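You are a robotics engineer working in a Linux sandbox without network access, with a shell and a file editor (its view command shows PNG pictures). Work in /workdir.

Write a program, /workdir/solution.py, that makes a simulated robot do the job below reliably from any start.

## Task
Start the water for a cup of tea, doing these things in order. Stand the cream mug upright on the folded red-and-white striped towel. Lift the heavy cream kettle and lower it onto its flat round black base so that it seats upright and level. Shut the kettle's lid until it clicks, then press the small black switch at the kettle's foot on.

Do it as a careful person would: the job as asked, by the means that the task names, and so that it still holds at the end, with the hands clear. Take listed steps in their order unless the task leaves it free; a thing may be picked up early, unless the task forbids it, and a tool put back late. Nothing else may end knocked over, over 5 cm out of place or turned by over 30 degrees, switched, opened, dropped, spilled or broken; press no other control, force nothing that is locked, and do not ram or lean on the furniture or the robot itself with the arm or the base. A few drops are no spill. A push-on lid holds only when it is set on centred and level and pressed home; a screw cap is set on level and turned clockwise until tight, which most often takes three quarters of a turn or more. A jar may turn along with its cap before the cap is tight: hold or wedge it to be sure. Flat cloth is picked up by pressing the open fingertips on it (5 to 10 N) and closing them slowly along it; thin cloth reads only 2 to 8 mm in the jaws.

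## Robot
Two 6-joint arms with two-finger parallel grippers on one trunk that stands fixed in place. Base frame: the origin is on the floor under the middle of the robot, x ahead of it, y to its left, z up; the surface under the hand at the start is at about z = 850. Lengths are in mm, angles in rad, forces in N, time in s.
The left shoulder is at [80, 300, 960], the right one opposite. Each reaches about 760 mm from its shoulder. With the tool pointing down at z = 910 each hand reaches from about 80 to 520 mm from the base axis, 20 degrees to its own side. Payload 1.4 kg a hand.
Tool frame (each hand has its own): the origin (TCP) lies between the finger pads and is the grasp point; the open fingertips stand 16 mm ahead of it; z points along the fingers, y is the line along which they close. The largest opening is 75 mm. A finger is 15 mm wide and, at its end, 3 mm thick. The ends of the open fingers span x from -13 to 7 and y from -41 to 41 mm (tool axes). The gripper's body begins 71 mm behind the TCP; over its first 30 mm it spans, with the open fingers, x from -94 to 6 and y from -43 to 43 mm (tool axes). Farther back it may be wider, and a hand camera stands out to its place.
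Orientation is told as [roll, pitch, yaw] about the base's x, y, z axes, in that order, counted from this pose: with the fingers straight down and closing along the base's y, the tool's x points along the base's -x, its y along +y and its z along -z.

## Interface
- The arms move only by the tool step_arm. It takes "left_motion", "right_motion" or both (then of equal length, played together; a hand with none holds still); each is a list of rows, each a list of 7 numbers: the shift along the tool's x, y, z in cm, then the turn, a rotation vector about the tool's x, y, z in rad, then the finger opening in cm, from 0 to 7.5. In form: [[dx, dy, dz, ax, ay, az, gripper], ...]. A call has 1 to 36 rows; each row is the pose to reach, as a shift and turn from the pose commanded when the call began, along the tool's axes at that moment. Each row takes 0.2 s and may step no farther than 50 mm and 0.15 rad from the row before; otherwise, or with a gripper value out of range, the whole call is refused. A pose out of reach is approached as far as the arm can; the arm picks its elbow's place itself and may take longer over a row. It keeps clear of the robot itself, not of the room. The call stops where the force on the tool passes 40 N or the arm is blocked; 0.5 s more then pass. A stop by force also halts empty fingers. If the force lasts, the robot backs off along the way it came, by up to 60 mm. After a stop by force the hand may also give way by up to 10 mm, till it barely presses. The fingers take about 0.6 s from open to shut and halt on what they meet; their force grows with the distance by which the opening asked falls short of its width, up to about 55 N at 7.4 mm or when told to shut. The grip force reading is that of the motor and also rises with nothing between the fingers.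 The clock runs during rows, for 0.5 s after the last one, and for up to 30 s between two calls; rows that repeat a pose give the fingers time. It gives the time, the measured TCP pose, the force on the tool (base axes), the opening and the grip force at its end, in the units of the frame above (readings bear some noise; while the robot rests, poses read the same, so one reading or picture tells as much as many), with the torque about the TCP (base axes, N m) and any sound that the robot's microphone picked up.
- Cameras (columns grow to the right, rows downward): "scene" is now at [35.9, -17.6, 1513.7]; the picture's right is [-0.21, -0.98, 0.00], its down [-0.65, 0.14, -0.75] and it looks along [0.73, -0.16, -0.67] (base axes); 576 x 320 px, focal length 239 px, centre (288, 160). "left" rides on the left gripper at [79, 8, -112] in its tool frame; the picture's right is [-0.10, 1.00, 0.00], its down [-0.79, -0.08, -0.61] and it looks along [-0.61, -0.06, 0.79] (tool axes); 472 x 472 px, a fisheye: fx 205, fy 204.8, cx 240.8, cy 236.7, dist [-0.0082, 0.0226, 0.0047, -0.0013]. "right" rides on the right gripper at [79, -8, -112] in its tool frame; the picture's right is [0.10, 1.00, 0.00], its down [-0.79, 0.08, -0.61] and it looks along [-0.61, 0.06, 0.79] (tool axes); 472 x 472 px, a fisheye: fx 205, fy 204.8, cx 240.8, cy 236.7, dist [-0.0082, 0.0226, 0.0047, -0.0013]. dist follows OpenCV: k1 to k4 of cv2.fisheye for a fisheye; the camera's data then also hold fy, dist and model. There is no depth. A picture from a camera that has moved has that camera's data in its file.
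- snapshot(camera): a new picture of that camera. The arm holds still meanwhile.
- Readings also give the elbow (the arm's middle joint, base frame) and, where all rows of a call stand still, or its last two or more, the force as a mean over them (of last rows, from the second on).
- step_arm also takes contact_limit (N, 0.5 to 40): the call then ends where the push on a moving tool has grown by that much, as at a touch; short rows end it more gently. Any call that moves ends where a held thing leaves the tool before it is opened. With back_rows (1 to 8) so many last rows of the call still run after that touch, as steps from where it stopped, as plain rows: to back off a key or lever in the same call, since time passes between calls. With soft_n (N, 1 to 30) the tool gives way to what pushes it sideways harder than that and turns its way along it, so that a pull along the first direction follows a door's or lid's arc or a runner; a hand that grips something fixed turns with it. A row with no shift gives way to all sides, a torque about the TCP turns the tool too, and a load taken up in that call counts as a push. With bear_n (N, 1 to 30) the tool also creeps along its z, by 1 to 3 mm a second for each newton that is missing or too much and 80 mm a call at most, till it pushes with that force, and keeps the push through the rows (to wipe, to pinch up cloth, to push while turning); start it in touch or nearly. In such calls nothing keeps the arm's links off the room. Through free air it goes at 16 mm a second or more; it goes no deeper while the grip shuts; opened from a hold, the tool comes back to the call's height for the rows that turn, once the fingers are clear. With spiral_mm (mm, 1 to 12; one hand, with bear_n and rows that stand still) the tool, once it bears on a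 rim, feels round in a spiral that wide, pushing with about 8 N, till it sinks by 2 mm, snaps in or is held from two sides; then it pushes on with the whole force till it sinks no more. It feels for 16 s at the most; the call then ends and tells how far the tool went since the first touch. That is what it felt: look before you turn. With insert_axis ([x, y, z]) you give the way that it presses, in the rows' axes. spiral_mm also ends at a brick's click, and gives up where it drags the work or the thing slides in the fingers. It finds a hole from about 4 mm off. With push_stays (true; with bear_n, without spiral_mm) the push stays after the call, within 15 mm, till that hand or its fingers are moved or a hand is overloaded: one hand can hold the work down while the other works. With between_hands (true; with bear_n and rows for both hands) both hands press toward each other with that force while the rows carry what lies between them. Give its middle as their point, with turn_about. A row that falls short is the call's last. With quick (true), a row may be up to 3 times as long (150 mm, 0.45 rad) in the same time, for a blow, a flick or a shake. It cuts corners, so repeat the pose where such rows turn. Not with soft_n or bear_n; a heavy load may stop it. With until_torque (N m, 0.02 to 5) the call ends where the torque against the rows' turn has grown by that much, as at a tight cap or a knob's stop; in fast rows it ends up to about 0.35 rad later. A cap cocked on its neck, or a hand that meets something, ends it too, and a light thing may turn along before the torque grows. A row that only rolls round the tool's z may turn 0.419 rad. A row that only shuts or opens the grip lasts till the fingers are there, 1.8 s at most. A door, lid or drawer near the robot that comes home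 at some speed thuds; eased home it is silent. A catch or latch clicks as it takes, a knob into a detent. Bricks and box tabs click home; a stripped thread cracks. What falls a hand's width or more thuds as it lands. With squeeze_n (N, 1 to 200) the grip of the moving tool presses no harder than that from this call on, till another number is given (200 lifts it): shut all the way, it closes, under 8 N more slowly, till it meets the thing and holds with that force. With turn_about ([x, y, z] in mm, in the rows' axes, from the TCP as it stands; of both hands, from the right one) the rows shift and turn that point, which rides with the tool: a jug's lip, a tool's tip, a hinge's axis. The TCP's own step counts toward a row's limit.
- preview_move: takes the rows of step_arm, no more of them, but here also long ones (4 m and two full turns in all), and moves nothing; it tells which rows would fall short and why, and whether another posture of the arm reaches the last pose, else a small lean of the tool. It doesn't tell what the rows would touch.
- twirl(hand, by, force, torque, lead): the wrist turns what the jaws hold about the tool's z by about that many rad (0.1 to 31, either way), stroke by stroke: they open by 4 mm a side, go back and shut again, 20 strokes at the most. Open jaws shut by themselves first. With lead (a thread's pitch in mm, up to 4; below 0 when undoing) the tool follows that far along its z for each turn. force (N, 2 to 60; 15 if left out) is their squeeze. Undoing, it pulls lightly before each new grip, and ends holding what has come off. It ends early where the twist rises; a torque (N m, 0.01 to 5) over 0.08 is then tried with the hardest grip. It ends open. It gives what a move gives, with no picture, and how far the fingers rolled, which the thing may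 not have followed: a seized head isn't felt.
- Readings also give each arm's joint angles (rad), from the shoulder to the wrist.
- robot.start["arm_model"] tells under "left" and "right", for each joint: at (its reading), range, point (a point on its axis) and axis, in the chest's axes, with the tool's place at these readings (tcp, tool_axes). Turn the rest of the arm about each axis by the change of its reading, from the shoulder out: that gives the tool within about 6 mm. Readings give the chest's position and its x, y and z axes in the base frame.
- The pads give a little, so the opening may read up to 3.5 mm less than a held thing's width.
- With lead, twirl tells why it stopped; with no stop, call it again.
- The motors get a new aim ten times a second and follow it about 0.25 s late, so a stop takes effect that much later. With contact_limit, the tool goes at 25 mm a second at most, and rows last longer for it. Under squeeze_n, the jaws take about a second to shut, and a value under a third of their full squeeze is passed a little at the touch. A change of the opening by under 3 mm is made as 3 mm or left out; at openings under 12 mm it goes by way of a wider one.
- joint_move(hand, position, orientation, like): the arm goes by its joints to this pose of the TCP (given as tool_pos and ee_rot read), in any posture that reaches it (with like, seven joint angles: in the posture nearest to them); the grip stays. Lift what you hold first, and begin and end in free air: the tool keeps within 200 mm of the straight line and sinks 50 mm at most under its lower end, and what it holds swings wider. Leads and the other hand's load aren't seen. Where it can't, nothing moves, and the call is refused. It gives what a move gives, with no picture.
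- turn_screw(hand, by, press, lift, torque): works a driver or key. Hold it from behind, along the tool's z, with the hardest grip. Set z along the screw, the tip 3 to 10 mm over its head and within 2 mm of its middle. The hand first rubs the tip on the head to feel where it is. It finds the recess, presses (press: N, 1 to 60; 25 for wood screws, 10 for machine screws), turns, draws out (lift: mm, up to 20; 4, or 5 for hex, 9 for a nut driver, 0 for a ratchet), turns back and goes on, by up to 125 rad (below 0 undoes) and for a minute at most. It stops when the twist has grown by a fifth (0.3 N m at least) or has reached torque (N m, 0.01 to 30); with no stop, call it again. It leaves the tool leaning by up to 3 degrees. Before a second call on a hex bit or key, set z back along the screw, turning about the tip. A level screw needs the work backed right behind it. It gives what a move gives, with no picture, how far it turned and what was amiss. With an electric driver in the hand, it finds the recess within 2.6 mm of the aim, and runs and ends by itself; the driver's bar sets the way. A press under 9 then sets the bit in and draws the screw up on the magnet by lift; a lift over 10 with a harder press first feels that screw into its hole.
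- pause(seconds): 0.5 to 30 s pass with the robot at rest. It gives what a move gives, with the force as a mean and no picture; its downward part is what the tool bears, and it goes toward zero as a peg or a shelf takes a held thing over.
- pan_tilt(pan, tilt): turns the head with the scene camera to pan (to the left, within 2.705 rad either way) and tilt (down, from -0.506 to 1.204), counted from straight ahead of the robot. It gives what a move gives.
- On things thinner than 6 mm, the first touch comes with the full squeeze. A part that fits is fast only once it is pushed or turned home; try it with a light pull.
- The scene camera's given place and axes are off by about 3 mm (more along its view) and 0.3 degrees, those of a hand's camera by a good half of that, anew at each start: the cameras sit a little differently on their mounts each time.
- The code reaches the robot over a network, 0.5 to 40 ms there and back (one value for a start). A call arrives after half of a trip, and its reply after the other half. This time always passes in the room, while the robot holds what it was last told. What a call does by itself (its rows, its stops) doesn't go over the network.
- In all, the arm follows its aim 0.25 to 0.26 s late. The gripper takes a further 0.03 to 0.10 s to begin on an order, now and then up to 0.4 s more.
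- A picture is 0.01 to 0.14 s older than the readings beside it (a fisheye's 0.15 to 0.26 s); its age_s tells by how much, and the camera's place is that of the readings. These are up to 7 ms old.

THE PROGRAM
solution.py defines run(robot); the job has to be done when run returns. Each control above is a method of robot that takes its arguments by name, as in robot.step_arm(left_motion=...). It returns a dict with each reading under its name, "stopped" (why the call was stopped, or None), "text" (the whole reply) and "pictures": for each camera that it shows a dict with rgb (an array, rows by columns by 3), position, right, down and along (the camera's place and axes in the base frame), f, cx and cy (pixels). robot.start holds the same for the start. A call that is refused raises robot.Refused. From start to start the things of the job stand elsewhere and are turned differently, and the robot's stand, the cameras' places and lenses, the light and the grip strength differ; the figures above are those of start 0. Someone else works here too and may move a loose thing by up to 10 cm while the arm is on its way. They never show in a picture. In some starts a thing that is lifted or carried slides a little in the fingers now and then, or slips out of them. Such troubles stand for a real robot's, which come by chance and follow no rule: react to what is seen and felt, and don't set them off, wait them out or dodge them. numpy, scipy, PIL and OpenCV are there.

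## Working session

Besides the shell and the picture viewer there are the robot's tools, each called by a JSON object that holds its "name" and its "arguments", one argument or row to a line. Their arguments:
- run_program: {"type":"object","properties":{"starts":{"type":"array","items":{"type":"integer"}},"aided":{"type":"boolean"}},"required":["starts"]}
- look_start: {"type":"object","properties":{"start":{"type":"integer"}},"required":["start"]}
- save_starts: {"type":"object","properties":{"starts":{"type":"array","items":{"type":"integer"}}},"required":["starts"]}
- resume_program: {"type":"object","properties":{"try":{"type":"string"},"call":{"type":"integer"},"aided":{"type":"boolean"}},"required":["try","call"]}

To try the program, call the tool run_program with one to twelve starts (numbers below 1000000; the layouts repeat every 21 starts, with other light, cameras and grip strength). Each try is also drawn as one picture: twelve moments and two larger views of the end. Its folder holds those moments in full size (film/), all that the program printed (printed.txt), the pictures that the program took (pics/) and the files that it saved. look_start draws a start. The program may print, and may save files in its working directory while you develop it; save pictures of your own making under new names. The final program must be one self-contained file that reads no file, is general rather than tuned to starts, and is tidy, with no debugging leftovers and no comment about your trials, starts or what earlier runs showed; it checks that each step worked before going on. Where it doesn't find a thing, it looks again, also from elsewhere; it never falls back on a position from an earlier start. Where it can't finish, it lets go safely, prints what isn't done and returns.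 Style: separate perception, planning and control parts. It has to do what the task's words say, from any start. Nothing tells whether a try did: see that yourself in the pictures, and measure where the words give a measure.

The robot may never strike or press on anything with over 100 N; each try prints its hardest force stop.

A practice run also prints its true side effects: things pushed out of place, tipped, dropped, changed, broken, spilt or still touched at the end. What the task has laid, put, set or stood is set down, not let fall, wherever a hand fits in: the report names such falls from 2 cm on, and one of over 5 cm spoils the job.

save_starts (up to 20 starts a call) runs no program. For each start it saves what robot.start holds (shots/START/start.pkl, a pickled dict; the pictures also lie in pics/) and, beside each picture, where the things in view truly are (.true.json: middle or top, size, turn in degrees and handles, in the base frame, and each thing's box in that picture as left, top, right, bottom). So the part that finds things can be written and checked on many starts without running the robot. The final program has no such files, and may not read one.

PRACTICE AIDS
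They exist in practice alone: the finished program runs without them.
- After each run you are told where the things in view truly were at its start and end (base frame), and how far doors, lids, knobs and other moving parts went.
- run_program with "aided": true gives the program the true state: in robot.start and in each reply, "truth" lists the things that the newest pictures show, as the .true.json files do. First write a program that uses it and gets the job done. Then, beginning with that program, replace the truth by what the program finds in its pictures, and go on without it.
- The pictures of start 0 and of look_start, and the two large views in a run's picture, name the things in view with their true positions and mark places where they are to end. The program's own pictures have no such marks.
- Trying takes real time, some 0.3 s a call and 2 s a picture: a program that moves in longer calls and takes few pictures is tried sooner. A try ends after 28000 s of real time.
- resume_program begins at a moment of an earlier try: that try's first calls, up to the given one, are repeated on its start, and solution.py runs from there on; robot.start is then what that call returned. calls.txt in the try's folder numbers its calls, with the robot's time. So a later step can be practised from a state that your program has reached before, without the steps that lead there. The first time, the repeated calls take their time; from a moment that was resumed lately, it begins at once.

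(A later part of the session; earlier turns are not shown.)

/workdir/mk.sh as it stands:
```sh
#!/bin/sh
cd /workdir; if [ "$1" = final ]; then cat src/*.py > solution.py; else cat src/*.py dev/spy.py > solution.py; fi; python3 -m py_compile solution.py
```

```bash
cd /workdir && cat src/40_arm* src/45_plans*
```

```text
# ======================================================================== planning

class ArmModel:
    """Closed-form kinematics of one arm: base turn, three pitch joints, wrist yaw and wrist roll."""
    STIFFNESS = 1e3 * np.array([80.0, 80.0, 80.0, 10.0, 10.0, 10.0])  # N mm per rad
    BLOCKED_AT = 250.0, 0.7  # a command that leads the tool by this distance or angle stops the arm
    LINK_RADIUS = 42.0

    def __init__(self, start, side):
        model = start["arm_model"][side]
        points = np.array(model["point"]) + start["chest position"]
        axes, at = np.array(model["axis"]), np.array(model["at"])
        tool = make_pose(np.add(model["tcp"], start["chest position"]), np.array(model["tool_axes"]).T)
        foot, shoulder, _, elbow, wrist, on_yaw_axis, on_roll_axis = points
        hub = on_roll_axis + axes[6] * ((on_yaw_axis - on_roll_axis) @ axes[6])
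        self.foot = np.r_[foot[:2], shoulder[2]]
        self.offset, self.upper, self.fore, self.link = (
            np.linalg.norm(b - a) for a, b in ((self.foot, shoulder), (shoulder, elbow), (elbow, wrist), (wrist, hub)))
        self.hub = to_local(tool, hub) * (1, 0, 1)
        self.straight = at[3] - np.arccos(unit(elbow - shoulder) @ unit(wrist - elbow))
        self.ranges = np.array(model["range"])[[0, 1, 3, 4, 5, 6]]
        self.ranges[4] -= np.pi / 2
        self.ranges[2, 0] = self.straight + 8 * DEG

    def joints(self, poses):
        """The joint angles for tool poses; out of reach, the elbow comes out straight."""
        poses = np.asarray(poses)
        hub = poses[..., :3, :3] @ self.hub + poses[..., :3, 3]
        ahead = unit((hub - self.foot) * (1, 1, 0))
        across = np.cross(Z, ahead)
        sideways = np.clip((poses[..., :3, 2] * across).sum(-1), -1, 1)
        link = unit(poses[..., :3, 2] - sideways[..., None] * across)
        span = hub - self.link * link - self.foot - self.offset * ahead
        bend = np.arccos(np.clip(((span ** 2).sum(-1) - self.upper ** 2 - self.fore ** 2)
                                 / (2 * self.upper * self.fore), -1, 1))
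        lift = (np.arctan2((span * ahead).sum(-1), span[..., 2])
                - np.arctan2(self.fore * np.sin(bend), self.upper + self.fore * np.cos(bend)))
        pitch = wrap(np.arctan2((link * ahead).sum(-1), link[..., 2]) - lift - bend - self.straight)
        yaw_axis = np.cross(across, link)
        roll = np.arctan2((poses[..., :3, 1] * yaw_axis).sum(-1), (poses[..., :3, 0] * yaw_axis).sum(-1))
        return np.stack([bearing(ahead), lift, bend + self.straight, pitch, np.arcsin(sideways), roll], -1)

    def chain(self, joints):
        """For joint angles: the tool pose, and a point on each joint's axis with that axis."""
        base, lift, bend, pitch, yaw, roll = np.moveaxis(np.asarray(joints), -1, 0)
        ahead, across = polar(1.0, base), polar(1.0, base + np.pi / 2)
        upper, fore, link = (polar(np.sin(a), base, np.cos(a))
                             for a in (lift, lift + bend - self.straight, lift + bend + pitch))
        shoulder = self.foot + self.offset * ahead
        elbow = shoulder + self.upper * upper
        wrist = elbow + self.fore * fore
        hub = wrist + self.link * link
        yaw_axis = np.cross(across, link)
        fingers = np.cos(yaw)[..., None] * link + np.sin(yaw)[..., None] * across
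        closing = np.cos(roll)[..., None] * np.cross(fingers, yaw_axis) + np.sin(roll)[..., None] * yaw_axis
        pose = np.zeros(np.shape(base) + (4, 4))
        pose[..., :3, :3] = np.stack([np.cross(closing, fingers), closing, fingers], -1)
        pose[..., :3, 3] = hub - pose[..., :3, :3] @ self.hub
        pose[..., 3, 3] = 1
        points = np.stack([self.foot + 0 * ahead, shoulder, elbow, wrist, hub, hub], -2)
        return pose, points, np.stack([Z + 0 * ahead, across, across, across, -yaw_axis, -fingers], -2)

    def spare_travel(self, joints):
        """How far the joint that is nearest to a limit can still go."""
        return np.minimum(joints - self.ranges[:, 0], self.ranges[:, 1] - joints).min(-1)

    def deflection(self, joints, force, point):
        """How far the soft joints must be led to exert a force at a point given in the tool frame."""
        pose, points, axes = self.chain(joints)
        point = (pose[..., :3, :3] @ point[..., None])[..., 0] + pose[..., :3, 3]
        return (np.cross(point[..., None, :] - points, force[..., None, :]) * axes).sum(-1) / self.STIFFNESS

    def effort(self, joints, deflection):
        """How much of the lead at which the arm counts as blocked this deflection takes up."""
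        pose, led = self.chain(joints)[0], self.chain(joints + deflection)[0]
        distance = np.linalg.norm(led[..., :3, 3] - pose[..., :3, 3], axis=-1)
        angle = np.arccos(np.clip(((pose[..., :3, :3] * led[..., :3, :3]).sum((-1, -2)) - 1) / 2, -1, 1))
        return np.maximum(distance / self.BLOCKED_AT[0], angle / self.BLOCKED_AT[1])

    def link_balls(self, joints):
        """Balls (centre, radius) that fill the arm from the shoulder to the wrist."""
        points = self.chain(joints)[1]
        centres = np.concatenate([np.linspace(points[..., k, :], points[..., k + 1, :], count, axis=-2)
                                  for k, count in ((1, 7), (2, 7), (3, 3))], -2)
        return np.concatenate([centres, np.full(centres.shape[:-1] + (1,), self.LINK_RADIUS)], -1)


STOPOVER_COST = 3.0


class Planner:
    """Chooses grips, carries, routes and presses for one arm. An obstacle is a distance function."""
    SIDESTEPS = sorted(((a, b) for a in range(-200, 201, 40) for b in range(-200, 201, 40) if a * b >= 0),
                       key=lambda steps: np.hypot(*steps))

    def __init__(self, arm):
        self.arm = arm

    def heading_to(self, point):
        return bearing(point - self.arm.foot)

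    def strain(self, poses, force=np.zeros(3), point=np.zeros(3)):
        """For each pose: about 1 in an easy posture, more near a limit of the arm, infinite beyond it."""
        joints = self.arm.joints(poses)
        deflection = self.arm.deflection(joints, force, point)
        spare = np.minimum(self.arm.spare_travel(joints), self.arm.spare_travel(joints + deflection))
        effort = self.arm.effort(joints, deflection) if force.any() else 0.0
        costs = (20 * DEG / np.maximum(spare, DEG)) ** 2 + (joints[..., 4] / 0.6) ** 2 + (effort / 0.76) ** 10
        return np.where((spare > 3 * DEG) & (effort < 0.92), costs, np.inf)

    @staticmethod
    def room_of(poses, balls, obstacles):
        """For each pose: the least distance from balls in its frame to the obstacles."""
        centres = balls[:, :3] @ np.swapaxes(poses[..., :3, :3], -1, -2) + poses[..., None, :3, 3]
        return (np.min([distance(centres) for distance in obstacles], axis=0) - balls[:, 3]).min(-1)

    def room(self, poses, opening, obstacles, finger_obstacles=None):
        """For each pose: the least room round the arm; that round the fingers, which need less, counts twice."""
        poses = np.asarray(poses)
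        links = self.arm.link_balls(self.arm.joints(poses))
        finger_obstacles = obstacles if finger_obstacles is None else finger_obstacles
        return np.minimum.reduce([
            self.room_of(poses, Gripper.body_balls(), [*obstacles, over_counter]),
            2 * self.room_of(poses, Gripper.finger_balls(opening), [*finger_obstacles, over_counter]),
            np.min([distance(links[..., :3]) for distance in [*obstacles, over_counter]], axis=0).min(-1)
            - self.arm.LINK_RADIUS])

    def cost(self, paths, opening, obstacles, finger_obstacles=None):
        """For each path of a few poses: how awkward and tight its worst pose is; infinite if it can't be done."""
        costs = self.strain(paths).max(-1)
        within = np.isfinite(costs)
        if within.any():
            room = self.room(paths[within], opening, obstacles, finger_obstacles).min(-1)
            costs[within] += np.where(room > 6, (25 / np.maximum(room, 1)) ** 2, np.inf)
        return costs

    def route(self, start, end, opening, obstacles):
        """Poses of a clear way for the empty hand, joint by joint and over the things if need be; or None."""
        need = np.minimum(30, self.room([start, end], opening, obstacles) - 4)
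        best, best_shortfall = None, 12
        for first, last, back in ((0, 0, 0), (0, 70, 0), (70, 0, 0), (70, 70, 0), (0, 0, 90), (70, 70, 90),
                                  (150, 150, 0), (150, 150, 120), (250, 250, 120)):
            vias = [shifted(pose, up * Z - polar(back, self.heading_to(pose[:3, 3])))
                    for pose, up in ((start, first), (end, last))]
            corners = self.arm.joints([start, *vias, end])
            joints = np.concatenate([np.linspace(a, b, 2 + int(np.abs(b - a).max() / (3 * DEG)))[1:]
                                     for a, b in zip(corners, corners[1:])])
            poses = self.arm.chain(joints)[0]
            if self.arm.spare_travel(corners[1:]).min() < 0 and (first or last or back):
                continue
            shortfall = np.max(np.linspace(*need, len(poses)) - self.room(poses, opening, obstacles))
            if shortfall <= 0:
                return poses
            if shortfall < best_shortfall:
                best, best_shortfall = poses, shortfall
        return best

    def grip_costs(self, thing, grips, poses, obstacles):
        """Two tables over the thing's poses and the grips: the cost of holding it there, and of lifting it there."""
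        paths = np.array(poses)[:, None, None] @ np.array([grip.stations for grip in grips])
        holding = self.cost(paths, grips[0].opening, obstacles) + [grip.cost for grip in grips]
        loaded = self.strain(make_pose(20 * Z) @ paths[:, :, -1], thing.shape.WEIGHT * Z,
                             np.array([to_local(grip.stations[-1], thing.shape.MASS_CENTRE) for grip in grips]))
        return holding, holding + loaded + [grip.lift_cost for grip in grips]

    def carry(self, thing, goal, hold, others, lifted):
        """Tool poses that take the held thing round the others, and low over the flat ones if lifted; or None."""
        flat = [t for t in others if lifted and t.name in SUPPORTS.values()]
        obstacles = [t.distance for t in others if t not in flat]
        share = np.linspace(0, 1, 25)
        way, swing = goal[:3, 3] - thing.position, wrap(yaw_of(goal) - yaw_of(thing.pose))
        skin = np.c_[thing.shape.skin(), np.zeros(len(thing.shape.skin()))]
        best, best_room = None, 8
        for first, second in self.SIDESTEPS if lifted else [(0, 0)]:
            aside = np.polyval(np.polyfit([0, 1 / 3, 2 / 3, 1], [0, first, second, 0], 3), share)
            spots = thing.position + share[:, None] * way + aside[:, None] * unit(np.cross(Z, way))
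            spots[:, 2] = carrying_height(thing, spots, flat) if lifted else COUNTER_Z
            poses = np.array([upright(*spot, yaw_of(thing.pose) + swing * s) for spot, s in zip(spots, share)])
            tools = poses @ inverse(hold)
            strain = self.strain(tools, lifted * thing.shape.WEIGHT * Z, to_world(hold, thing.shape.MASS_CENTRE))
            if strain.max() > max(strain[0], strain[-1]) + 6:
                continue
            room = np.minimum(self.room(tools, 20.0, obstacles), self.room_of(poses, skin, obstacles))
            eased = np.where(room >= min(room[0], room[-1]) - 2, room + 22 * np.abs(2 * share - 1) ** 4, room).min()
            if eased >= 28:
                return tools
            if eased > best_room:
                best, best_room = tools, eased
        return best

    def lid_push(self, kettle, obstacles):
        """The shut fingers' way behind the open lid and along its arc: (cost, poses), or None."""
        angles = np.r_[Kettle.LID_OPEN, np.linspace(Kettle.LID_OPEN, 0, 8)]
        levers, offsets = np.r_[50, np.linspace(50, 74, 8)], np.r_[40, np.full(7, 6), 0]
        ways = [[to_world(kettle.pose @ Kettle(angle).lid_frame(), (-lever, side, offset))
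                 for angle, lever, offset in zip(angles, levers, offsets)] for side in (30, -30)]
        paths, costs = [], []
        for heading in self.heading_to(kettle.position) + np.arange(-45, 46, 15) * DEG:
            for tilt in (50, 60, 68, 76, 82):
                for roll in (0, 60, -60):
                    hand = aimed((0, 0, 0), heading, tilt * DEG, roll * DEG) @ make_pose(-Gripper.TIP)
                    for spots in ways:
                        path = [shifted(hand, spot) for spot in spots]
                        paths.append([shifted(path[0], -polar(90.0, heading)), *path, shifted(path[-1], 35 * Z)])
                        costs.append(((tilt - 62) / 16) ** 2 + (roll / 45) ** 2)
        paths, shut = np.array(paths), Thing("kettle", Kettle(lid=0.0), kettle.pose)
        costs = costs + self.cost(paths[:, :2], 0.0, [*obstacles, kettle.distance])
        costs += self.cost(paths[:, [3, 6, 9, 10]], 0.0, [*obstacles, shut.distance], [*obstacles, shut.part("knob")])
        return (costs.min(), paths[costs.argmin()]) if np.isfinite(costs.min()) else None

    def switch_press(self, kettle, obstacles):
        """The shut fingers' way down onto the switch, ending where it is on: (cost, poses), or None."""
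        off, on = (to_world(kettle.pose @ Kettle(switch=a).switch_frame(), (40, 0, 1)) for a in (0, Kettle.SWITCH_TRAVEL))
        paths, costs = [], []
        for heading in self.heading_to(off) + np.arange(-45, 46, 15) * DEG:
            for tilt in (35, 43, 50, 56, 62, 68):
                for roll in (0, 35, -35, 60, -60):
                    pose = aimed(off, heading, tilt * DEG, roll * DEG) @ make_pose(-Gripper.TIP)
                    paths.append([shifted(pose, 110 * Z - polar(60.0, heading)), shifted(pose, 35 * Z),
                                  shifted(pose, 12 * Z), shifted(pose, on - off)])
                    costs.append(((tilt - 45) / 15) ** 2 + (roll / 40) ** 2)
        paths = np.array(paths)
        costs = costs + self.cost(paths, 0.0, [*obstacles, kettle.distance], [kettle.part("body"), kettle.part("handle")])
        return (costs.min(), paths[costs.argmin()]) if np.isfinite(costs.min()) else None

    def rest_pose(self):
        """Beside the work, out of the head's view of it."""
        heading = np.sign(self.arm.foot[1]) * 45 * DEG
        return aimed(self.arm.foot * (1, 1, 0) + polar(300.0, heading, COUNTER_Z + 220), heading, 35 * DEG)

    def watch_pose(self, spots):
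        """From its own side of these spots, the hand's camera looks across at them."""
        side = np.sign(self.arm.foot[1])
        y = side * np.clip(max(side * spot[1] for spot in spots) + 330, 150, 520)
        position = np.array([360.0, y, COUNTER_Z + 230])
        ahead = self.heading_to(position)
        return aimed(position, ahead + np.clip(wrap(bearing(np.mean(spots, 0) - position) - ahead), -0.9, 0.9), 60 * DEG)


class Grip(NamedTuple):
    """A way to hold a thing."""
    stations: np.ndarray  # tool poses in the thing's frame: far off, near, and holding
    opening: float
    widths: tuple  # the range in which the fingers stop on the thing
    cost: float
    lift_cost: float


class Move(NamedTuple):
    """One hand takes a thing to a pose: lifted, or else slid along the counter."""
    side: str
    grip: Grip
    goal: np.ndarray
    lifted: bool


def mug_grips():
    """Pinches of the rim away from the handle, one finger inside the mug, with the way in from above."""
    for at_rim in np.arange(60, 301, 15) * DEG:
        for heading in (at_rim + np.pi / 2, at_rim - np.pi / 2):
            for tilt, depth in ((25, 15), (35, 15), (45, 14), (52, 12), (58, 9)):
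                spot = polar(35.0, at_rim, Mug.HEIGHT - depth) + polar(0.3 * (tilt - 30), heading)
                pose = aimed(spot, heading, tilt * DEG)
                stations = [shifted(pose, up * Z - polar(back, heading)) for up, back in ((120, 80), (50, 18), (0, 0))]
                yield Grip(np.array(stations), 36.0, (3, 20), ((tilt - 38) / 12) ** 2, 0.0)


def kettle_grips():
    """Deep grips of the handle's upright bar, with a level way in. Only those from aside bear the kettle level."""
    for askew in (0, 15, -15, 30, -30, 45, -45, 60, -60, 70, -70, 78, -78, 88, -88, 100, -100):
        heading = np.pi + askew * DEG
        for tilt, height in ((70, 107), (76, 113), (82, 120)):
            pose = aimed((124.6, 0, height), heading, tilt * DEG) @ make_pose((16, 0, 26))
            stations = [shifted(pose, up * Z - polar(back, heading)) for up, back in ((45, 170), (0, 80), (0, 0))]
            lift_cost = ((abs(askew) - 90) / 16) ** 2 if abs(askew) >= 70 else np.inf
            yield Grip(np.array(stations), 48.0, (14, 28), ((tilt - 76) / 12) ** 2, lift_cost)


def plan_move(planners, thing, goals, goal_costs, stopovers, others):
    """The easiest move to a goal, or to a stopover from which another grip gets there more easily; or None."""
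    light = thing.shape.WEIGHT < 5
    grips, obstacles = list(mug_grips() if thing.name == "mug" else kettle_grips()), [t.distance for t in others]

    def tables(poses):
        return np.stack([planner.grip_costs(thing, grips, poses, obstacles) for planner in planners.values()], 2)

    holding, lifting = tables([thing.pose])
    ending = tables(goals)[1] + np.array(goal_costs)[:, None, None]
    costs = lifting + ending
    if costs.min() > ending.min() + STOPOVER_COST + 1 and len(stopovers):
        holding_there, lifting_there = tables(stopovers)
        first = lifting + lifting_there if light else holding + holding_there
        way = np.array([distance / 200 + angle / 2 for distance, angle in (gap(thing.pose, pose) for pose in stopovers)])
        onward = (lifting_there + ending.min(0)).min(axis=(1, 2)) + way + STOPOVER_COST
        costs = np.concatenate([costs, first / 3 + onward[:, None, None]])
    for index in np.argsort(costs, axis=None)[:min(15, np.isfinite(costs).sum())]:
        target, side, grip = np.unravel_index(index, costs.shape)
        move = Move(list(planners)[side], grips[grip], [*goals, *stopovers][target], light or target < len(goals))
        if planners[move.side].carry(thing, move.goal, inverse(move.grip.stations[-1]), others, move.lifted) is not None:
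            return move
    return None


def stopovers_for(thing, others, is_bare):
    """Poses near the thing at which it could stand on the bare counter."""
    poses = []
    for shift in np.stack(np.meshgrid([-100, -50, 0], np.arange(-200, 201, 50), 0), -1).reshape(-1, 3):
        spot = np.r_[(thing.position + shift)[:2], COUNTER_Z]
        if is_bare(spot, thing.shape.RADIUS + 20):
            poses += [upright(*spot, yaw_of(thing.pose) + turned * DEG) for turned in range(-100, 101, 25)]
    return [pose for pose in poses if min(t.distance(to_world(pose, thing.shape.skin())).min() for t in others) > 30]


def over_counter(points):
    return points[..., 2] - COUNTER_Z


def carrying_height(thing, spots, flat):
    """Just above whatever lies under these spots, so that a thing that slips has little way to fall."""
    heights = [np.interp(np.linalg.norm((spots - t.position)[:, :2], axis=1) - t.shape.RADIUS - thing.shape.RADIUS,
                         (15, 70), (t.shape.HEIGHT + 15, 20)) for t in flat]
    return COUNTER_Z + np.max([np.full(len(spots), 20.0), *heights], axis=0)
```

```bash
cd /workdir && cat src/30_picture* src/35_finding*; cat dev/spy.py dev/tr.py dev/ed.py
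```

```text
# ======================================================================== perception
# A spread is the expected error of a pose: x, y, z in mm, then turns about x, y, z.

def spread_of(across, up, lean, yaw):
    return np.array([across, across, up, lean * DEG, lean * DEG, yaw * DEG]) + 1e-6


def camera_pose(data):
    axes = np.array([data["right"], data["down"], data["along"]]).T
    return make_pose(data["position"], Rotation.from_matrix(axes).as_matrix())


class Picture:
    """One camera picture, with the camera's estimated pose and the pixels that the robot leaves clear."""
    DIRECTIONS = 12

    def __init__(self, data, pose, spread, pivot=None):
        self.data, self.pose, self.spread = data, pose, spread
        self.pivot = pose[:3, 3] if pivot is None else pivot
        self.rgb = np.asarray(data["rgb"], np.float32)
        green, blue = self.rgb[..., 1], self.rgb[..., 2]
        self.cream = cv2.GaussianBlur(np.maximum(green + 0.8 * (green - blue), 0), (0, 0), 0.7)
        self.clear = np.zeros(green.shape, np.uint8)
        self.clear[2:-2, 2:-2] = 1
        if "dist" in data:
            v, u = np.indices(green.shape)
            self.clear[np.hypot(u - data["cx"], v - data["cy"]) > 0.48 * len(green)] = 0
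        self._edge_distances = None

    @property
    def eye(self):
        return self.pose[:3, 3]

    def project(self, points):
        local, data = to_local(self.pose, points), self.data
        if "dist" in data:
            off_axis = np.maximum(np.hypot(local[..., 0], local[..., 1]), 1e-9)
            angle = np.arctan2(off_axis, local[..., 2])
            square = np.minimum(angle, 1.6) ** 2
            scale = angle * (1 + square * np.polyval(data["dist"][::-1], square)) / off_axis
        else:
            scale = 1 / np.maximum(local[..., 2], 1.0)
        return local[..., :2] * scale[..., None] * (data["f"], data.get("fy", data["f"])) + (data["cx"], data["cy"])

    def lookup(self, image, pixels):
        """The image's nearest values; those of its border stand for all that lies outside."""
        u, v = (np.clip(np.rint(pixels[..., k]), 0, image.shape[1 - k] - 1).astype(int) for k in (0, 1))
        return image[v, u]

    def cover(self, points, margin=0):
        """Mark the convex hull of these points as hidden."""
        hull = cv2.convexHull(np.rint(np.clip(self.project(points), -2000, 2000)).astype(np.int32))
        cv2.fillConvexPoly(self.clear, hull, 0)
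        if margin:
            cv2.polylines(self.clear, [hull], True, 0, 2 * margin)

    def cover_balls(self, balls):
        """Mark these balls (centre, radius) as hidden."""
        for centre, radius in zip(balls[:, :3], balls[:, 3]):
            ray = unit(centre - self.eye)
            if ray @ self.pose[:3, 2] > 0.35 and np.linalg.norm(centre - self.eye) > 1.5 * radius:
                across = unit(np.cross(ray, self.pose[:3, 1]))
                self.cover(centre + polar(radius, np.arange(10) * np.pi / 5)[:, :2] @ [across, np.cross(ray, across)])

    def shows(self, points, hiders):
        """Which points are in view. Each ray is followed to the eye, in strides as long as the room round it."""
        seen = self.lookup(self.clear, self.project(points)) > 0
        ray, length = unit(self.eye - points), np.linalg.norm(self.eye - points, axis=1)
        gone = np.full(len(points), 7.0)
        for _ in range(14):
            going = np.flatnonzero(seen & (gone < length))
            if not len(going) or not hiders:
                break
            room = np.min([t.distance(points[going] + gone[going, None] * ray[going]) for t in hiders], axis=0)
            seen[going] = room > -1.2
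            gone[going] += np.maximum(room, 0.35 * gone[going].clip(10, 40))
        return seen

    def edge_distances(self):
        """For each direction of falling brightness, each pixel's distance to such an edge."""
        if self._edge_distances is None:
            level = np.log(self.cream + 25)
            fall = [(-500 * cv2.Sobel(level, cv2.CV_32F, *order)).astype(np.int16) for order in ((1, 0), (0, 1))]
            edges = (cv2.Canny(*fall, 90, 200, L2gradient=True) > 0) & (self.clear > 0)
            direction = np.arctan2(fall[1], fall[0])
            self._edge_distances = np.stack([
                cv2.distanceTransform(np.uint8(~(edges & (np.cos(direction - a) > 0.88))), cv2.DIST_L2, 3)
                for a in 2 * np.pi * np.arange(self.DIRECTIONS) / self.DIRECTIONS], -1)
        return self._edge_distances


class Contour:
    """The part of a thing's outline that a picture should show."""

    def __init__(self, picture, thing, others=(), whole=False):
        """With whole, it is all of the outline that doesn't depend on the thing's turn, hidden or not."""
        rows = thing.outline(picture.eye, round_only=whole)
        if not whole:
            rows = rows[picture.shows(rows[:, :3], [thing, *others])]
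        self.picture, self.points, self.shades = picture, rows[:, :3], rows[:, 9]
        self.pixels = picture.project(self.points)
        self.slopes = np.stack([picture.project(self.points + axis) - self.pixels for axis in (X, Y, Z)], -1)
        across = unit(np.einsum("nij,nj->ni", self.slopes, rows[:, 3:6]))[:, ::-1] * (1, -1)
        self.normals = across * np.sign(np.einsum("ni,nij,nj->n", across, self.slopes, rows[:, 6:9]))[:, None]

    def __len__(self):
        return len(self.points)

    def jacobian(self, pivot):
        """How far each edge moves outward, in pixels, for a small step of the thing about the pivot."""
        gradient = np.einsum("ni,nij->nj", self.normals, self.slopes)
        return np.c_[gradient, np.cross(self.points - pivot, gradient)]

    def nearness(self, steps, pivot, tolerance):
        """For each step of the thing, and each of its points: 1 on a fitting edge, 0 far from any, 0.4 if hidden."""
        spins = Rotation.from_rotvec(steps[:, 3:]).as_matrix()
        pixels = self.picture.project((self.points - pivot) @ spins.transpose(0, 2, 1) + pivot + steps[:, None, :3])
        maps = self.picture.edge_distances()
        u, v = (np.clip(np.rint(pixels[..., k]), 0, maps.shape[1 - k] - 1).astype(int) for k in (0, 1))
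        direction = np.rint(bearing(self.normals * self.shades[:, None]) * maps.shape[2] / (2 * np.pi)).astype(int)
        near = 1 / (1 + (maps[v, u, direction % maps.shape[2]] / tolerance) ** 2)
        return np.where(self.picture.clear[v, u] > 0, near, 0.4)

    def find_edges(self, reach):
        """The offset of the best edge within reach along each normal, and whether there is one."""
        offsets = np.arange(-reach - 1, reach + 1.01, 0.25)
        probes = self.pixels[:, None] + offsets[:, None] * self.normals[:, None]
        level = map_coordinates(self.picture.cream, [probes[..., 1], probes[..., 0]], order=1, mode="nearest")
        fall = (level[:, :-8] - level[:, 8:]) * self.shades[:, None]
        contrast = np.minimum(fall / (level[:, :-8] + level[:, 8:] + 30), 0.25)[:, 1:-1]
        offsets = offsets[5:-5]
        peaks = (fall[:, 1:-1] >= fall[:, :-2]) & (fall[:, 1:-1] > fall[:, 2:])
        merit = np.where(peaks, contrast * np.exp(-0.5 * (offsets / reach) ** 2), 0)
        return offsets[merit.argmax(1)], merit.max(1) > 0.03

    def matches(self):
        """How many of the points lie on an edge of the right kind."""
        offsets, found = self.find_edges(2.5)
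        return int((found & (np.abs(offsets) <= 1.3)).sum())

    def support(self):
        return self.matches() / max(len(self), 1)


def contours_of(picture, things, hiders=()):
    everything = [*things, *hiders]
    return [Contour(picture, thing, [t for t in everything if t is not thing]) for thing in things]


def search_step(contours, pivot, spread, widest, tries=2000):
    """The rigid step within the spread that best lays the contours on edges, by annealed sampling."""
    contours = [c for c in contours if len(c)]
    if not contours:
        return np.zeros(6)
    random = np.random.default_rng(0)
    jacobian = np.concatenate([c.jacobian(pivot) for c in contours])
    stiffness = jacobian.T @ jacobian / len(jacobian)
    steps = np.r_[np.zeros((1, 6)), random.normal(size=(tries, 6)) * spread]
    for tolerance in np.geomspace(widest, 1.2, 6):
        merit = sum(c.nearness(steps, pivot, tolerance).sum(1) for c in contours) / len(jacobian)
        best = steps[np.argsort(0.004 * ((steps / spread) ** 2).sum(1) - merit)[:40]]
        scatter = np.linalg.cholesky(np.linalg.inv(stiffness / (0.45 * tolerance) ** 2 + np.diag(4 / spread ** 2)))
        steps = np.r_[best, np.repeat(best, 15, 0) + random.normal(size=(600, 6)) @ scatter.T]
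    return best[0]


def search_thing(pictures, thing, spread, widest, hiders=(), whole=False):
    """Move the thing to where the pictures show it."""
    contours = [Contour(picture, thing, hiders, whole) for picture in pictures]
    thing.pose = displaced(thing.pose, search_step(contours, thing.position, spread, widest))


def search_camera(picture, things, hiders=()):
    """Move the picture's camera to where it shows the things as they stand."""
    step = search_step(contours_of(picture, things, hiders), picture.pivot, picture.spread, 7.0, tries=3000)
    picture.pose = inverse(displaced(np.eye(4), step, picture.pivot)) @ picture.pose


def refine(pictures, things, spreads, hiders=(), reaches=(4, 3, 2, 2), priors=None):
    """Fit the poses of things and cameras together to the edges, each held to its prior by its spread."""
    movers = [*things, *pictures]
    priors = priors or [m.pose for m in movers]
    firmness = 1 / np.concatenate([*spreads, *(p.spread for p in pictures)]) ** 2
    for reach in reaches:
        pivots = [t.position for t in things] + [p.pivot for p in pictures]
        blocks, offsets = [], []
        for k, picture in enumerate(pictures, len(things)):
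            for i, contour in enumerate(contours_of(picture, things, hiders)):
                offset, found = contour.find_edges(reach)
                block = np.zeros((len(contour), 6 * len(movers)))
                block[:, 6 * i:6 * i + 6] = contour.jacobian(pivots[i])
                block[:, 6 * k:6 * k + 6] = -contour.jacobian(pivots[k])
                blocks.append(block[found])
                offsets.append(offset[found])
        jacobian, offsets = np.concatenate(blocks), np.concatenate(offsets)
        gone = np.concatenate([difference(shifted(np.eye(4), pivot), m.pose @ inverse(prior) @ shifted(np.eye(4), pivot))
                               for m, prior, pivot in zip(movers, priors, pivots)])
        step = np.zeros(len(firmness))
        for _ in range(6):
            weights = 2 / (1 + ((offsets - jacobian @ step) / (0.35 * reach)) ** 2)
            step = np.linalg.solve(jacobian.T @ (jacobian * weights[:, None]) + np.diag(firmness),
                                   jacobian.T @ (weights * offsets) - firmness * gone)
        for mover, part, pivot in zip(movers, step.reshape(-1, 6), pivots):
            mover.pose = displaced(mover.pose, part, pivot)


WORKTOP = np.array([(330.0, -720.0), (900.0, 720.0)])  # corners of the area that is searched
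SHAPES = {"kettle": Kettle, "mug": Mug, "base": Base}
SUPPORTS = {"mug": "towel", "kettle": "base"}


def likely_places(picture, thing, count):
    """The spots on the counter where the thing's round outline lies best on edges."""
    tile = np.stack(np.meshgrid(*[np.arange(-56.0, 57, 8)] * 2), -1).reshape(-1, 2)
    steps = np.c_[tile, np.zeros((len(tile), 4))]
    spots, merits = [], []
    for x in np.arange(WORKTOP[0, 0] + 60, WORKTOP[1, 0], 120):
        for y in np.arange(WORKTOP[0, 1] + 60, WORKTOP[1, 1], 120):
            contour = Contour(picture, thing.at(upright(x, y, COUNTER_Z)), whole=True)
            spots.append(tile + (x, y))
            merits.append(contour.nearness(steps, np.array([x, y, COUNTER_Z]), 2.0).mean(1))
    spots, merits, best = np.concatenate(spots), np.concatenate(merits), []
    for _ in range(count):
        best.append(spots[merits.argmax()])
        merits = np.where(np.linalg.norm(spots - best[-1], axis=1) < 40, 0, merits)
    return best


def counter_level(picture):
    points = np.stack(np.meshgrid(np.arange(450, 800, 25), np.arange(-500, 500, 25), COUNTER_Z), -1).reshape(-1, 3)
    levels = picture.lookup(picture.cream, picture.project(points[picture.shows(points, [])]))
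    return np.median(levels if len(levels) else picture.cream)


def is_bare(picture, spot, radius, hiders):
    """Whether all that the picture shows within the radius of this spot looks like the grey counter."""
    points = (spot + polar(np.linspace(0.2, 1, 5)[:, None] * radius, np.arange(20) * np.pi / 10)).reshape(-1, 3)
    pixels = picture.project(points[picture.shows(points + 3 * Z, hiders)])
    level, colour = picture.lookup(picture.cream, pixels) / counter_level(picture), picture.lookup(picture.rgb, pixels)
    colour = colour / np.median(picture.rgb, axis=(0, 1))
    return np.sum((level < 0.45) | (level > 1.5) | (colour[:, 0] > 1.3 * colour[:, 2])) < 8


def has_its_shade(picture, thing, hiders):
    """Whether the thing's body shows as bright or as dark as it should, compared with the counter."""
    shape, facing = thing.shape, bearing(picture.eye - thing.position)
    angles, shares = (a.ravel() for a in np.meshgrid(np.linspace(-1, 1, 9), np.linspace(0.3, 0.9, 5)))
    if shape.SHADE == BRIGHT:
        body = thing.position + polar(0.85 * shape.RADIUS, facing + angles, shares * shape.HEIGHT)
    else:
        body = thing.position + polar(0.9 * shape.RADIUS * shares, 2.8 * angles, shape.HEIGHT)
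    levels = picture.lookup(picture.cream, picture.project(body[picture.shows(body, hiders)])) / counter_level(picture)
    return len(levels) >= 8 and (np.median(levels) > 1.05 if shape.SHADE == BRIGHT else np.percentile(levels, 85) < 0.55)


def face_handle(picture, thing, hiders):
    """Turn the thing about its axis to where the picture shows its handle."""
    def merit(yaw):
        contour = Contour(picture, thing.at(upright(*thing.position, yaw)), hiders)
        return (contour.nearness(np.zeros((1, 6)), thing.position, 1.5) - 0.5).sum()

    thing.pose = upright(*thing.position, max(np.arange(0, 360, 6) * DEG, key=merit))


def is_shown(picture, thing, hiders=(), least=0.6):
    """True or False; None if too little of the thing is in view to tell."""
    contour = Contour(picture, thing, hiders)
    return contour.support() >= least if len(contour) >= 20 else None


def find_thing(picture, name, others):
    """Search the counter for the mug, the kettle or the base; None if the picture doesn't show it."""
    best, best_merit = None, 0
    template = Thing(name, SHAPES[name](), np.eye(4))
    for spot in likely_places(picture, template, 5):
        thing = template.at(upright(*spot, COUNTER_Z))
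        stand_on_support(picture, thing, others)
        if not has_its_shade(picture, thing, others):
            continue
        search_thing([picture], thing, spread_of(6, 0, 0, 0), 2.5, others, whole=True)
        if name != "base":
            face_handle(picture, thing, others)
        refine([picture], [thing], [spread_of(5, 0, 0, 6)], others, reaches=(3, 2, 2))
        contour = Contour(picture, thing, others)
        merit = contour.matches() - 0.7 * len(contour)
        if len(contour) >= 25 and merit > best_merit:
            best, best_merit = thing, merit
    return best


def stand_on_support(picture, thing, others):
    """Slide the mug or the kettle along its line of sight up onto the towel or the base, if that lies there."""
    for support in others:
        if SUPPORTS.get(thing.name) == support.name:
            ray = picture.eye - thing.position
            raised = shifted(thing.pose, ray * (COUNTER_Z + support.shape.SEAT - thing.position[2]) / ray[2])
            if support.distance(raised[None, :3, 3] - 8 * Z)[0] < 0:
                thing.pose = raised


def towel_evidence(picture, points, hiders):
    """For a grid of points: which are in view, which show striped cloth, and which its white stripes."""
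    pixels = picture.project(points)
    colour = cv2.remap(picture.rgb, pixels.astype(np.float32), None, cv2.INTER_LINEAR)
    seen = picture.lookup(picture.clear, pixels) > 0
    if not seen.any():
        return seen, seen, seen
    colour /= np.median(picture.rgb[picture.clear > 0], axis=0) + 1
    red = seen & (colour[..., 0] > 1.6 * colour[..., 1:].max(-1)) & (colour[..., 0] > 0.3)
    cloth = cv2.morphologyEx(np.uint8(red), cv2.MORPH_CLOSE, np.ones((9, 9), np.uint8)) > 0
    near = cv2.dilate(np.uint8(red), np.ones((41, 41), np.uint8)) > 0
    seen[near] = picture.shows(points[near], hiders)
    return seen, cloth & seen, cloth & seen & ~red & (colour.min(-1) > 0.7)


def find_towel(pictures, hiders, expected=None):
    """Search the counter, seen from above, for a square of red and white stripes."""
    cell = 4.0
    x, y = np.meshgrid(*(np.arange(low, high, cell) for low, high in WORKTOP.T), indexing="ij")
    points = np.stack([x, y, np.full(x.shape, COUNTER_Z + 0.6 * Towel.HEIGHT)], -1)
    seen, cloth, white = np.any([towel_evidence(picture, points, hiders) for picture in pictures], axis=0)
    evidence = 1.6 * cloth - 0.6 * seen
    pull = 0 if expected is None else np.minimum(np.linalg.norm(points - expected.position, axis=-1), 100) / 2000
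    offsets = np.stack(np.meshgrid(*[np.arange(-36, 37) * cell] * 2, [0], indexing="ij"), -1)[:, :, 0]
    best, best_merit = None, 0.3
    for yaw in np.arange(0, 90, 7.5) * DEG:
        out = np.abs(offsets @ turn(yaw * Z)).max(-1) - Towel.SIDE / 2
        inside, rim = np.float32(out < 0), np.float32((out > 0) & (out < 24))
        sums = [cv2.filter2D(np.float32(image), -1, kernel / inside.sum(), borderType=cv2.BORDER_CONSTANT)
                for image, kernel in ((evidence, inside), (cloth, rim), (white, inside))]
        merit = (sums[0] - sums[1] - pull) * (sums[2] > 0.12 * sums[0])
        at = np.unravel_index(merit.argmax(), merit.shape)
        if merit[at] > best_merit:
            best, best_merit = Thing("towel", Towel(), upright(x[at], y[at], COUNTER_Z, yaw)), merit[at]
    return best


def lamp_is_lit(picture, kettle):
    """Whether the switch glows blue, as it does while the kettle heats."""
    frame = kettle.pose @ kettle.shape.switch_frame()
    patch = np.stack(np.meshgrid(np.arange(24, 56), np.arange(-14, 15), 1), -1).reshape(-1, 3)
    colour = picture.lookup(picture.rgb, picture.project(to_world(frame, patch)))
    colour /= np.median(picture.rgb[picture.clear > 0], axis=0) + 1
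    return np.mean(colour[:, 2] > 1.35 * colour[:, 0] + 0.08) > 0.06




# ---------------- development logging
import sys,time,traceback
np.set_printoptions(suppress=True,precision=1,linewidth=200)
_LOG=open('trace.txt','w');_T={};_SEEN=set();_N=[0]
def _f(step): return f"{step[:3].round(1)}{np.degrees(step[3:]).round(1)}"
def _p(*a): _LOG.write(' '.join(map(str,a))+'\n');_LOG.flush()
_print=print
def print(*a): _print(*a);_p('##',*a)
def _who():
    return '>'.join([f.name for f in traceback.extract_stack()[:-2] if f.name[0] not in '_<' and f.name not in('run','call','send','snapshot','main')][-4:])
def _tr():
    o=[]
    for n in('mug','kettle'):
        t=_T.get(n)
        if t: c=np.array(t['centre'])-polar(19. if n=='mug' else 31.5,t['yaw']*DEG);o.append(f"{n[0]}({c[0]:.0f},{c[1]:.0f},{t['foot_top_z'][0]:.0f} y{t['yaw']:.0f} t{t['tilt']})")
    for n in('kettle base','folded tea towel'):
        if n in _T:o.append(f"{n.split()[-1][0]}({_T[n]['centre'][0]:.0f},{_T[n]['centre'][1]:.0f})")
    for n in('kettle lid','kettle switch'):
        if n in _T:o.append(f"{_T[n]['now']:.0f}")
    return ' '.join(o)
_call=Link.call;LAG=False
def _spy(self,name,**a):
    r=_call(self,name,**a);_N[0]+=1
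    for t in r.get('truth',[]):
        if 'centre' in t:_T[t['name']]=t
    if name=='step_arm':
        side=list(a)[0].split('_')[0];h=_J.hands[side]
        odd=[l for l in r['text'].split('\n') if not l.startswith(('left_','right_','chest','head pan','time_s','left joints','right joints','truth')) and 'stops so far' not in l]
        odd=[l[:60] for l in odd]
        _p(f"{_N[0]} {r['time_s']:.0f}s {side[0]}{len(a[side+'_motion'])} {_who()} p={h.pose[:3,3].round()} off={_f(difference(h.aim,h.pose))} F={h.force[2]:.1f} w={h.width}",*odd,_tr())
        if LAG or r['stopped']:
            row=a[side+'_motion'][-1];c=h.command@make_pose(np.array(row[:3])*10,turn(np.array(row[3:6])))
            _p('      lag',np.round(gap(c,h.read_pose)[0]),round(gap(c,h.read_pose)[1]/DEG),np.degrees(h.arm.joints(c)-h.arm.joints(h.read_pose)),'q',np.degrees(h.arm.joints(h.read_pose)).round(),'F',r[side+'_contact_force'],r[side+'_ft_torque'])
    return r
Link.call=_spy
def _pose(t): return f"{t.name}({t.position[0]:.0f},{t.position[1]:.0f},{t.position[2]:.0f} y{yaw_of(t.pose)/DEG:.0f} t{lean_of(t.pose)/DEG:.1f})"
def _wrap(cls,name,after):
    old=getattr(cls,name)
    def _w(self,*a,**k):
        r=old(self,*a,**k);after(self,r,*a,**k);return r
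    setattr(cls,name,_w)
_PICS=[];_pi=Picture.__init__
def _pinit(self,*a,**k): _pi(self,*a,**k);_PICS.append(self);self.n=_N[0];del _PICS[:-3]
Picture.__init__=_pinit
def _sup(p,T): return ' '.join(f"{t.name[0]}{c.matches()}/{len(c)}" for t,c in zip(T,contours_of(p,T)) if len(c))
def _draw(pic,things):
    im=(255*(pic.rgb[:,:,::-1]/255)**.7);im[pic.clear==0]*=(1,.75,.75);im=np.ascontiguousarray(im.astype(np.uint8))
    for c in contours_of(pic,things):
        if len(c):
            o,f=c.find_edges(2.5)
            for q,k in zip(c.pixels,f&(abs(o)<=1.3)):
                x,y=np.rint(q).astype(int);im[max(y,0):y+2,max(x,0):x+2]=(0,255,0) if k else (255,0,255)
    cv2.imwrite(f'fit{pic.n:03d}.jpg',im)
    return _sup(pic,things)
_wrap(View,'survey',lambda v,r,p:_p(_N[0],'  survey',*map(_pose,v.things.values()),_draw(p,v.outlined()),'|',_tr()))
_wrap(View,'align',lambda v,r,h,*a,**k:_p(_N[0],'  align',h.side,bool(r),'err',_f(h.error),_pose(v[a[0]]) if a else '',_draw(_PICS[-1],v.outlined()),'|',_tr()))
_wrap(View,'find_in_hand',lambda v,r,h,t,s:_p(_N[0],'  inhand',r,_pose(t),'slide',_f(difference(h.pose@_J.held.in_hand,t.pose)),_draw(_PICS[-1],[t]),'|',_tr()))
_wrap(View,'track',lambda v,r,n,w:_p(_N[0],'  track',r[1:],_pose(v[n]),_pose(v['base']),_draw(_PICS[-2],v.outlined()),';',_draw(_PICS[-1],v.outlined()),'|',_tr()))
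_wrap(Job,'plan',lambda j,r,n,*a:_p('  plan',n,r.side,'lift' if r.lifted else 'slide','tilt',round(np.degrees(np.arccos(-r[1].stations[2][2,2]))),'phi',round(bearing(-r[1].stations[2][:3,2])/DEG),'goal',r[2][:3,3].round(),round(yaw_of(r[2])/DEG)))
def run(robot):
    global _J
    _J=Job(robot);t=time.process_time()
    try:_J.run()
    finally:_print(f'cpu {time.process_time()-t:.0f}s')
import sys,re,glob
# tr.py RUN_START [from] [to]: compact trace; truth is shown only where it changes
d=sorted(glob.glob(f'runs/*{sys.argv[1]}'))[-1];lo=int(sys.argv[2]) if len(sys.argv)>2 else 0;hi=int(sys.argv[3]) if len(sys.argv)>3 else 9999
last={};n=0
for l in open(d+'/trace.txt'):
    l=l.rstrip();m=re.match(r'\d+',l);n=int(m[0]) if m else n
    def f(m):
        k=m[0][1]
        if last.get(k)==m[0]:return ''
        if lo<=n:last[k]=m[0]
        return m[0]
    l=re.sub(r' [mkbt]\([^)]*\)',f,l)
    m=re.search(r' -?\d+ -?\d+$',l)
    if m and 'plan' not in l:
        v=m[0].replace('-0','0')
        l=l[:m.start()]+('' if last.get('L')==v else ' L'+v)
        if lo<=n:last['L']=v
    l=re.sub(r'\S*>(\w+>\w+)',r'\1',l.replace('>follow',''));l=re.sub(r'(\d)\.(\s|\])',r'\1\2',l);l=re.sub(r'\[ +','[',l);l=re.sub(r' +\]',']',l);l=re.sub(' +',' ',l).replace(' F=0.0','').rstrip(' |')
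    if lo<=n<=hi:print(l[:230])
def sub(f,a,b):
    s=open(f).read();assert s.count(a)==1,(f,a,s.count(a));open(f,'w').write(s.replace(a,b))
def block(f,start,end,new):
    s=open(f).read();i=s.index(start);j=s.index(end,i+1) if end else len(s);open(f,'w').write(s[:i]+new+s[j:])
G='src/10_geometry.py';S='src/20_shapes.py';I='src/30_picture.py';F='src/35_finding.py'
A='src/40_arm.py';P='src/45_plans.py';C='src/50_control.py';V='src/55_view.py';J='src/60_job.py';Y='dev/spy.py'
```

```bash
cd /workdir && ./mk.sh && echo ok
```

```text
ok
```

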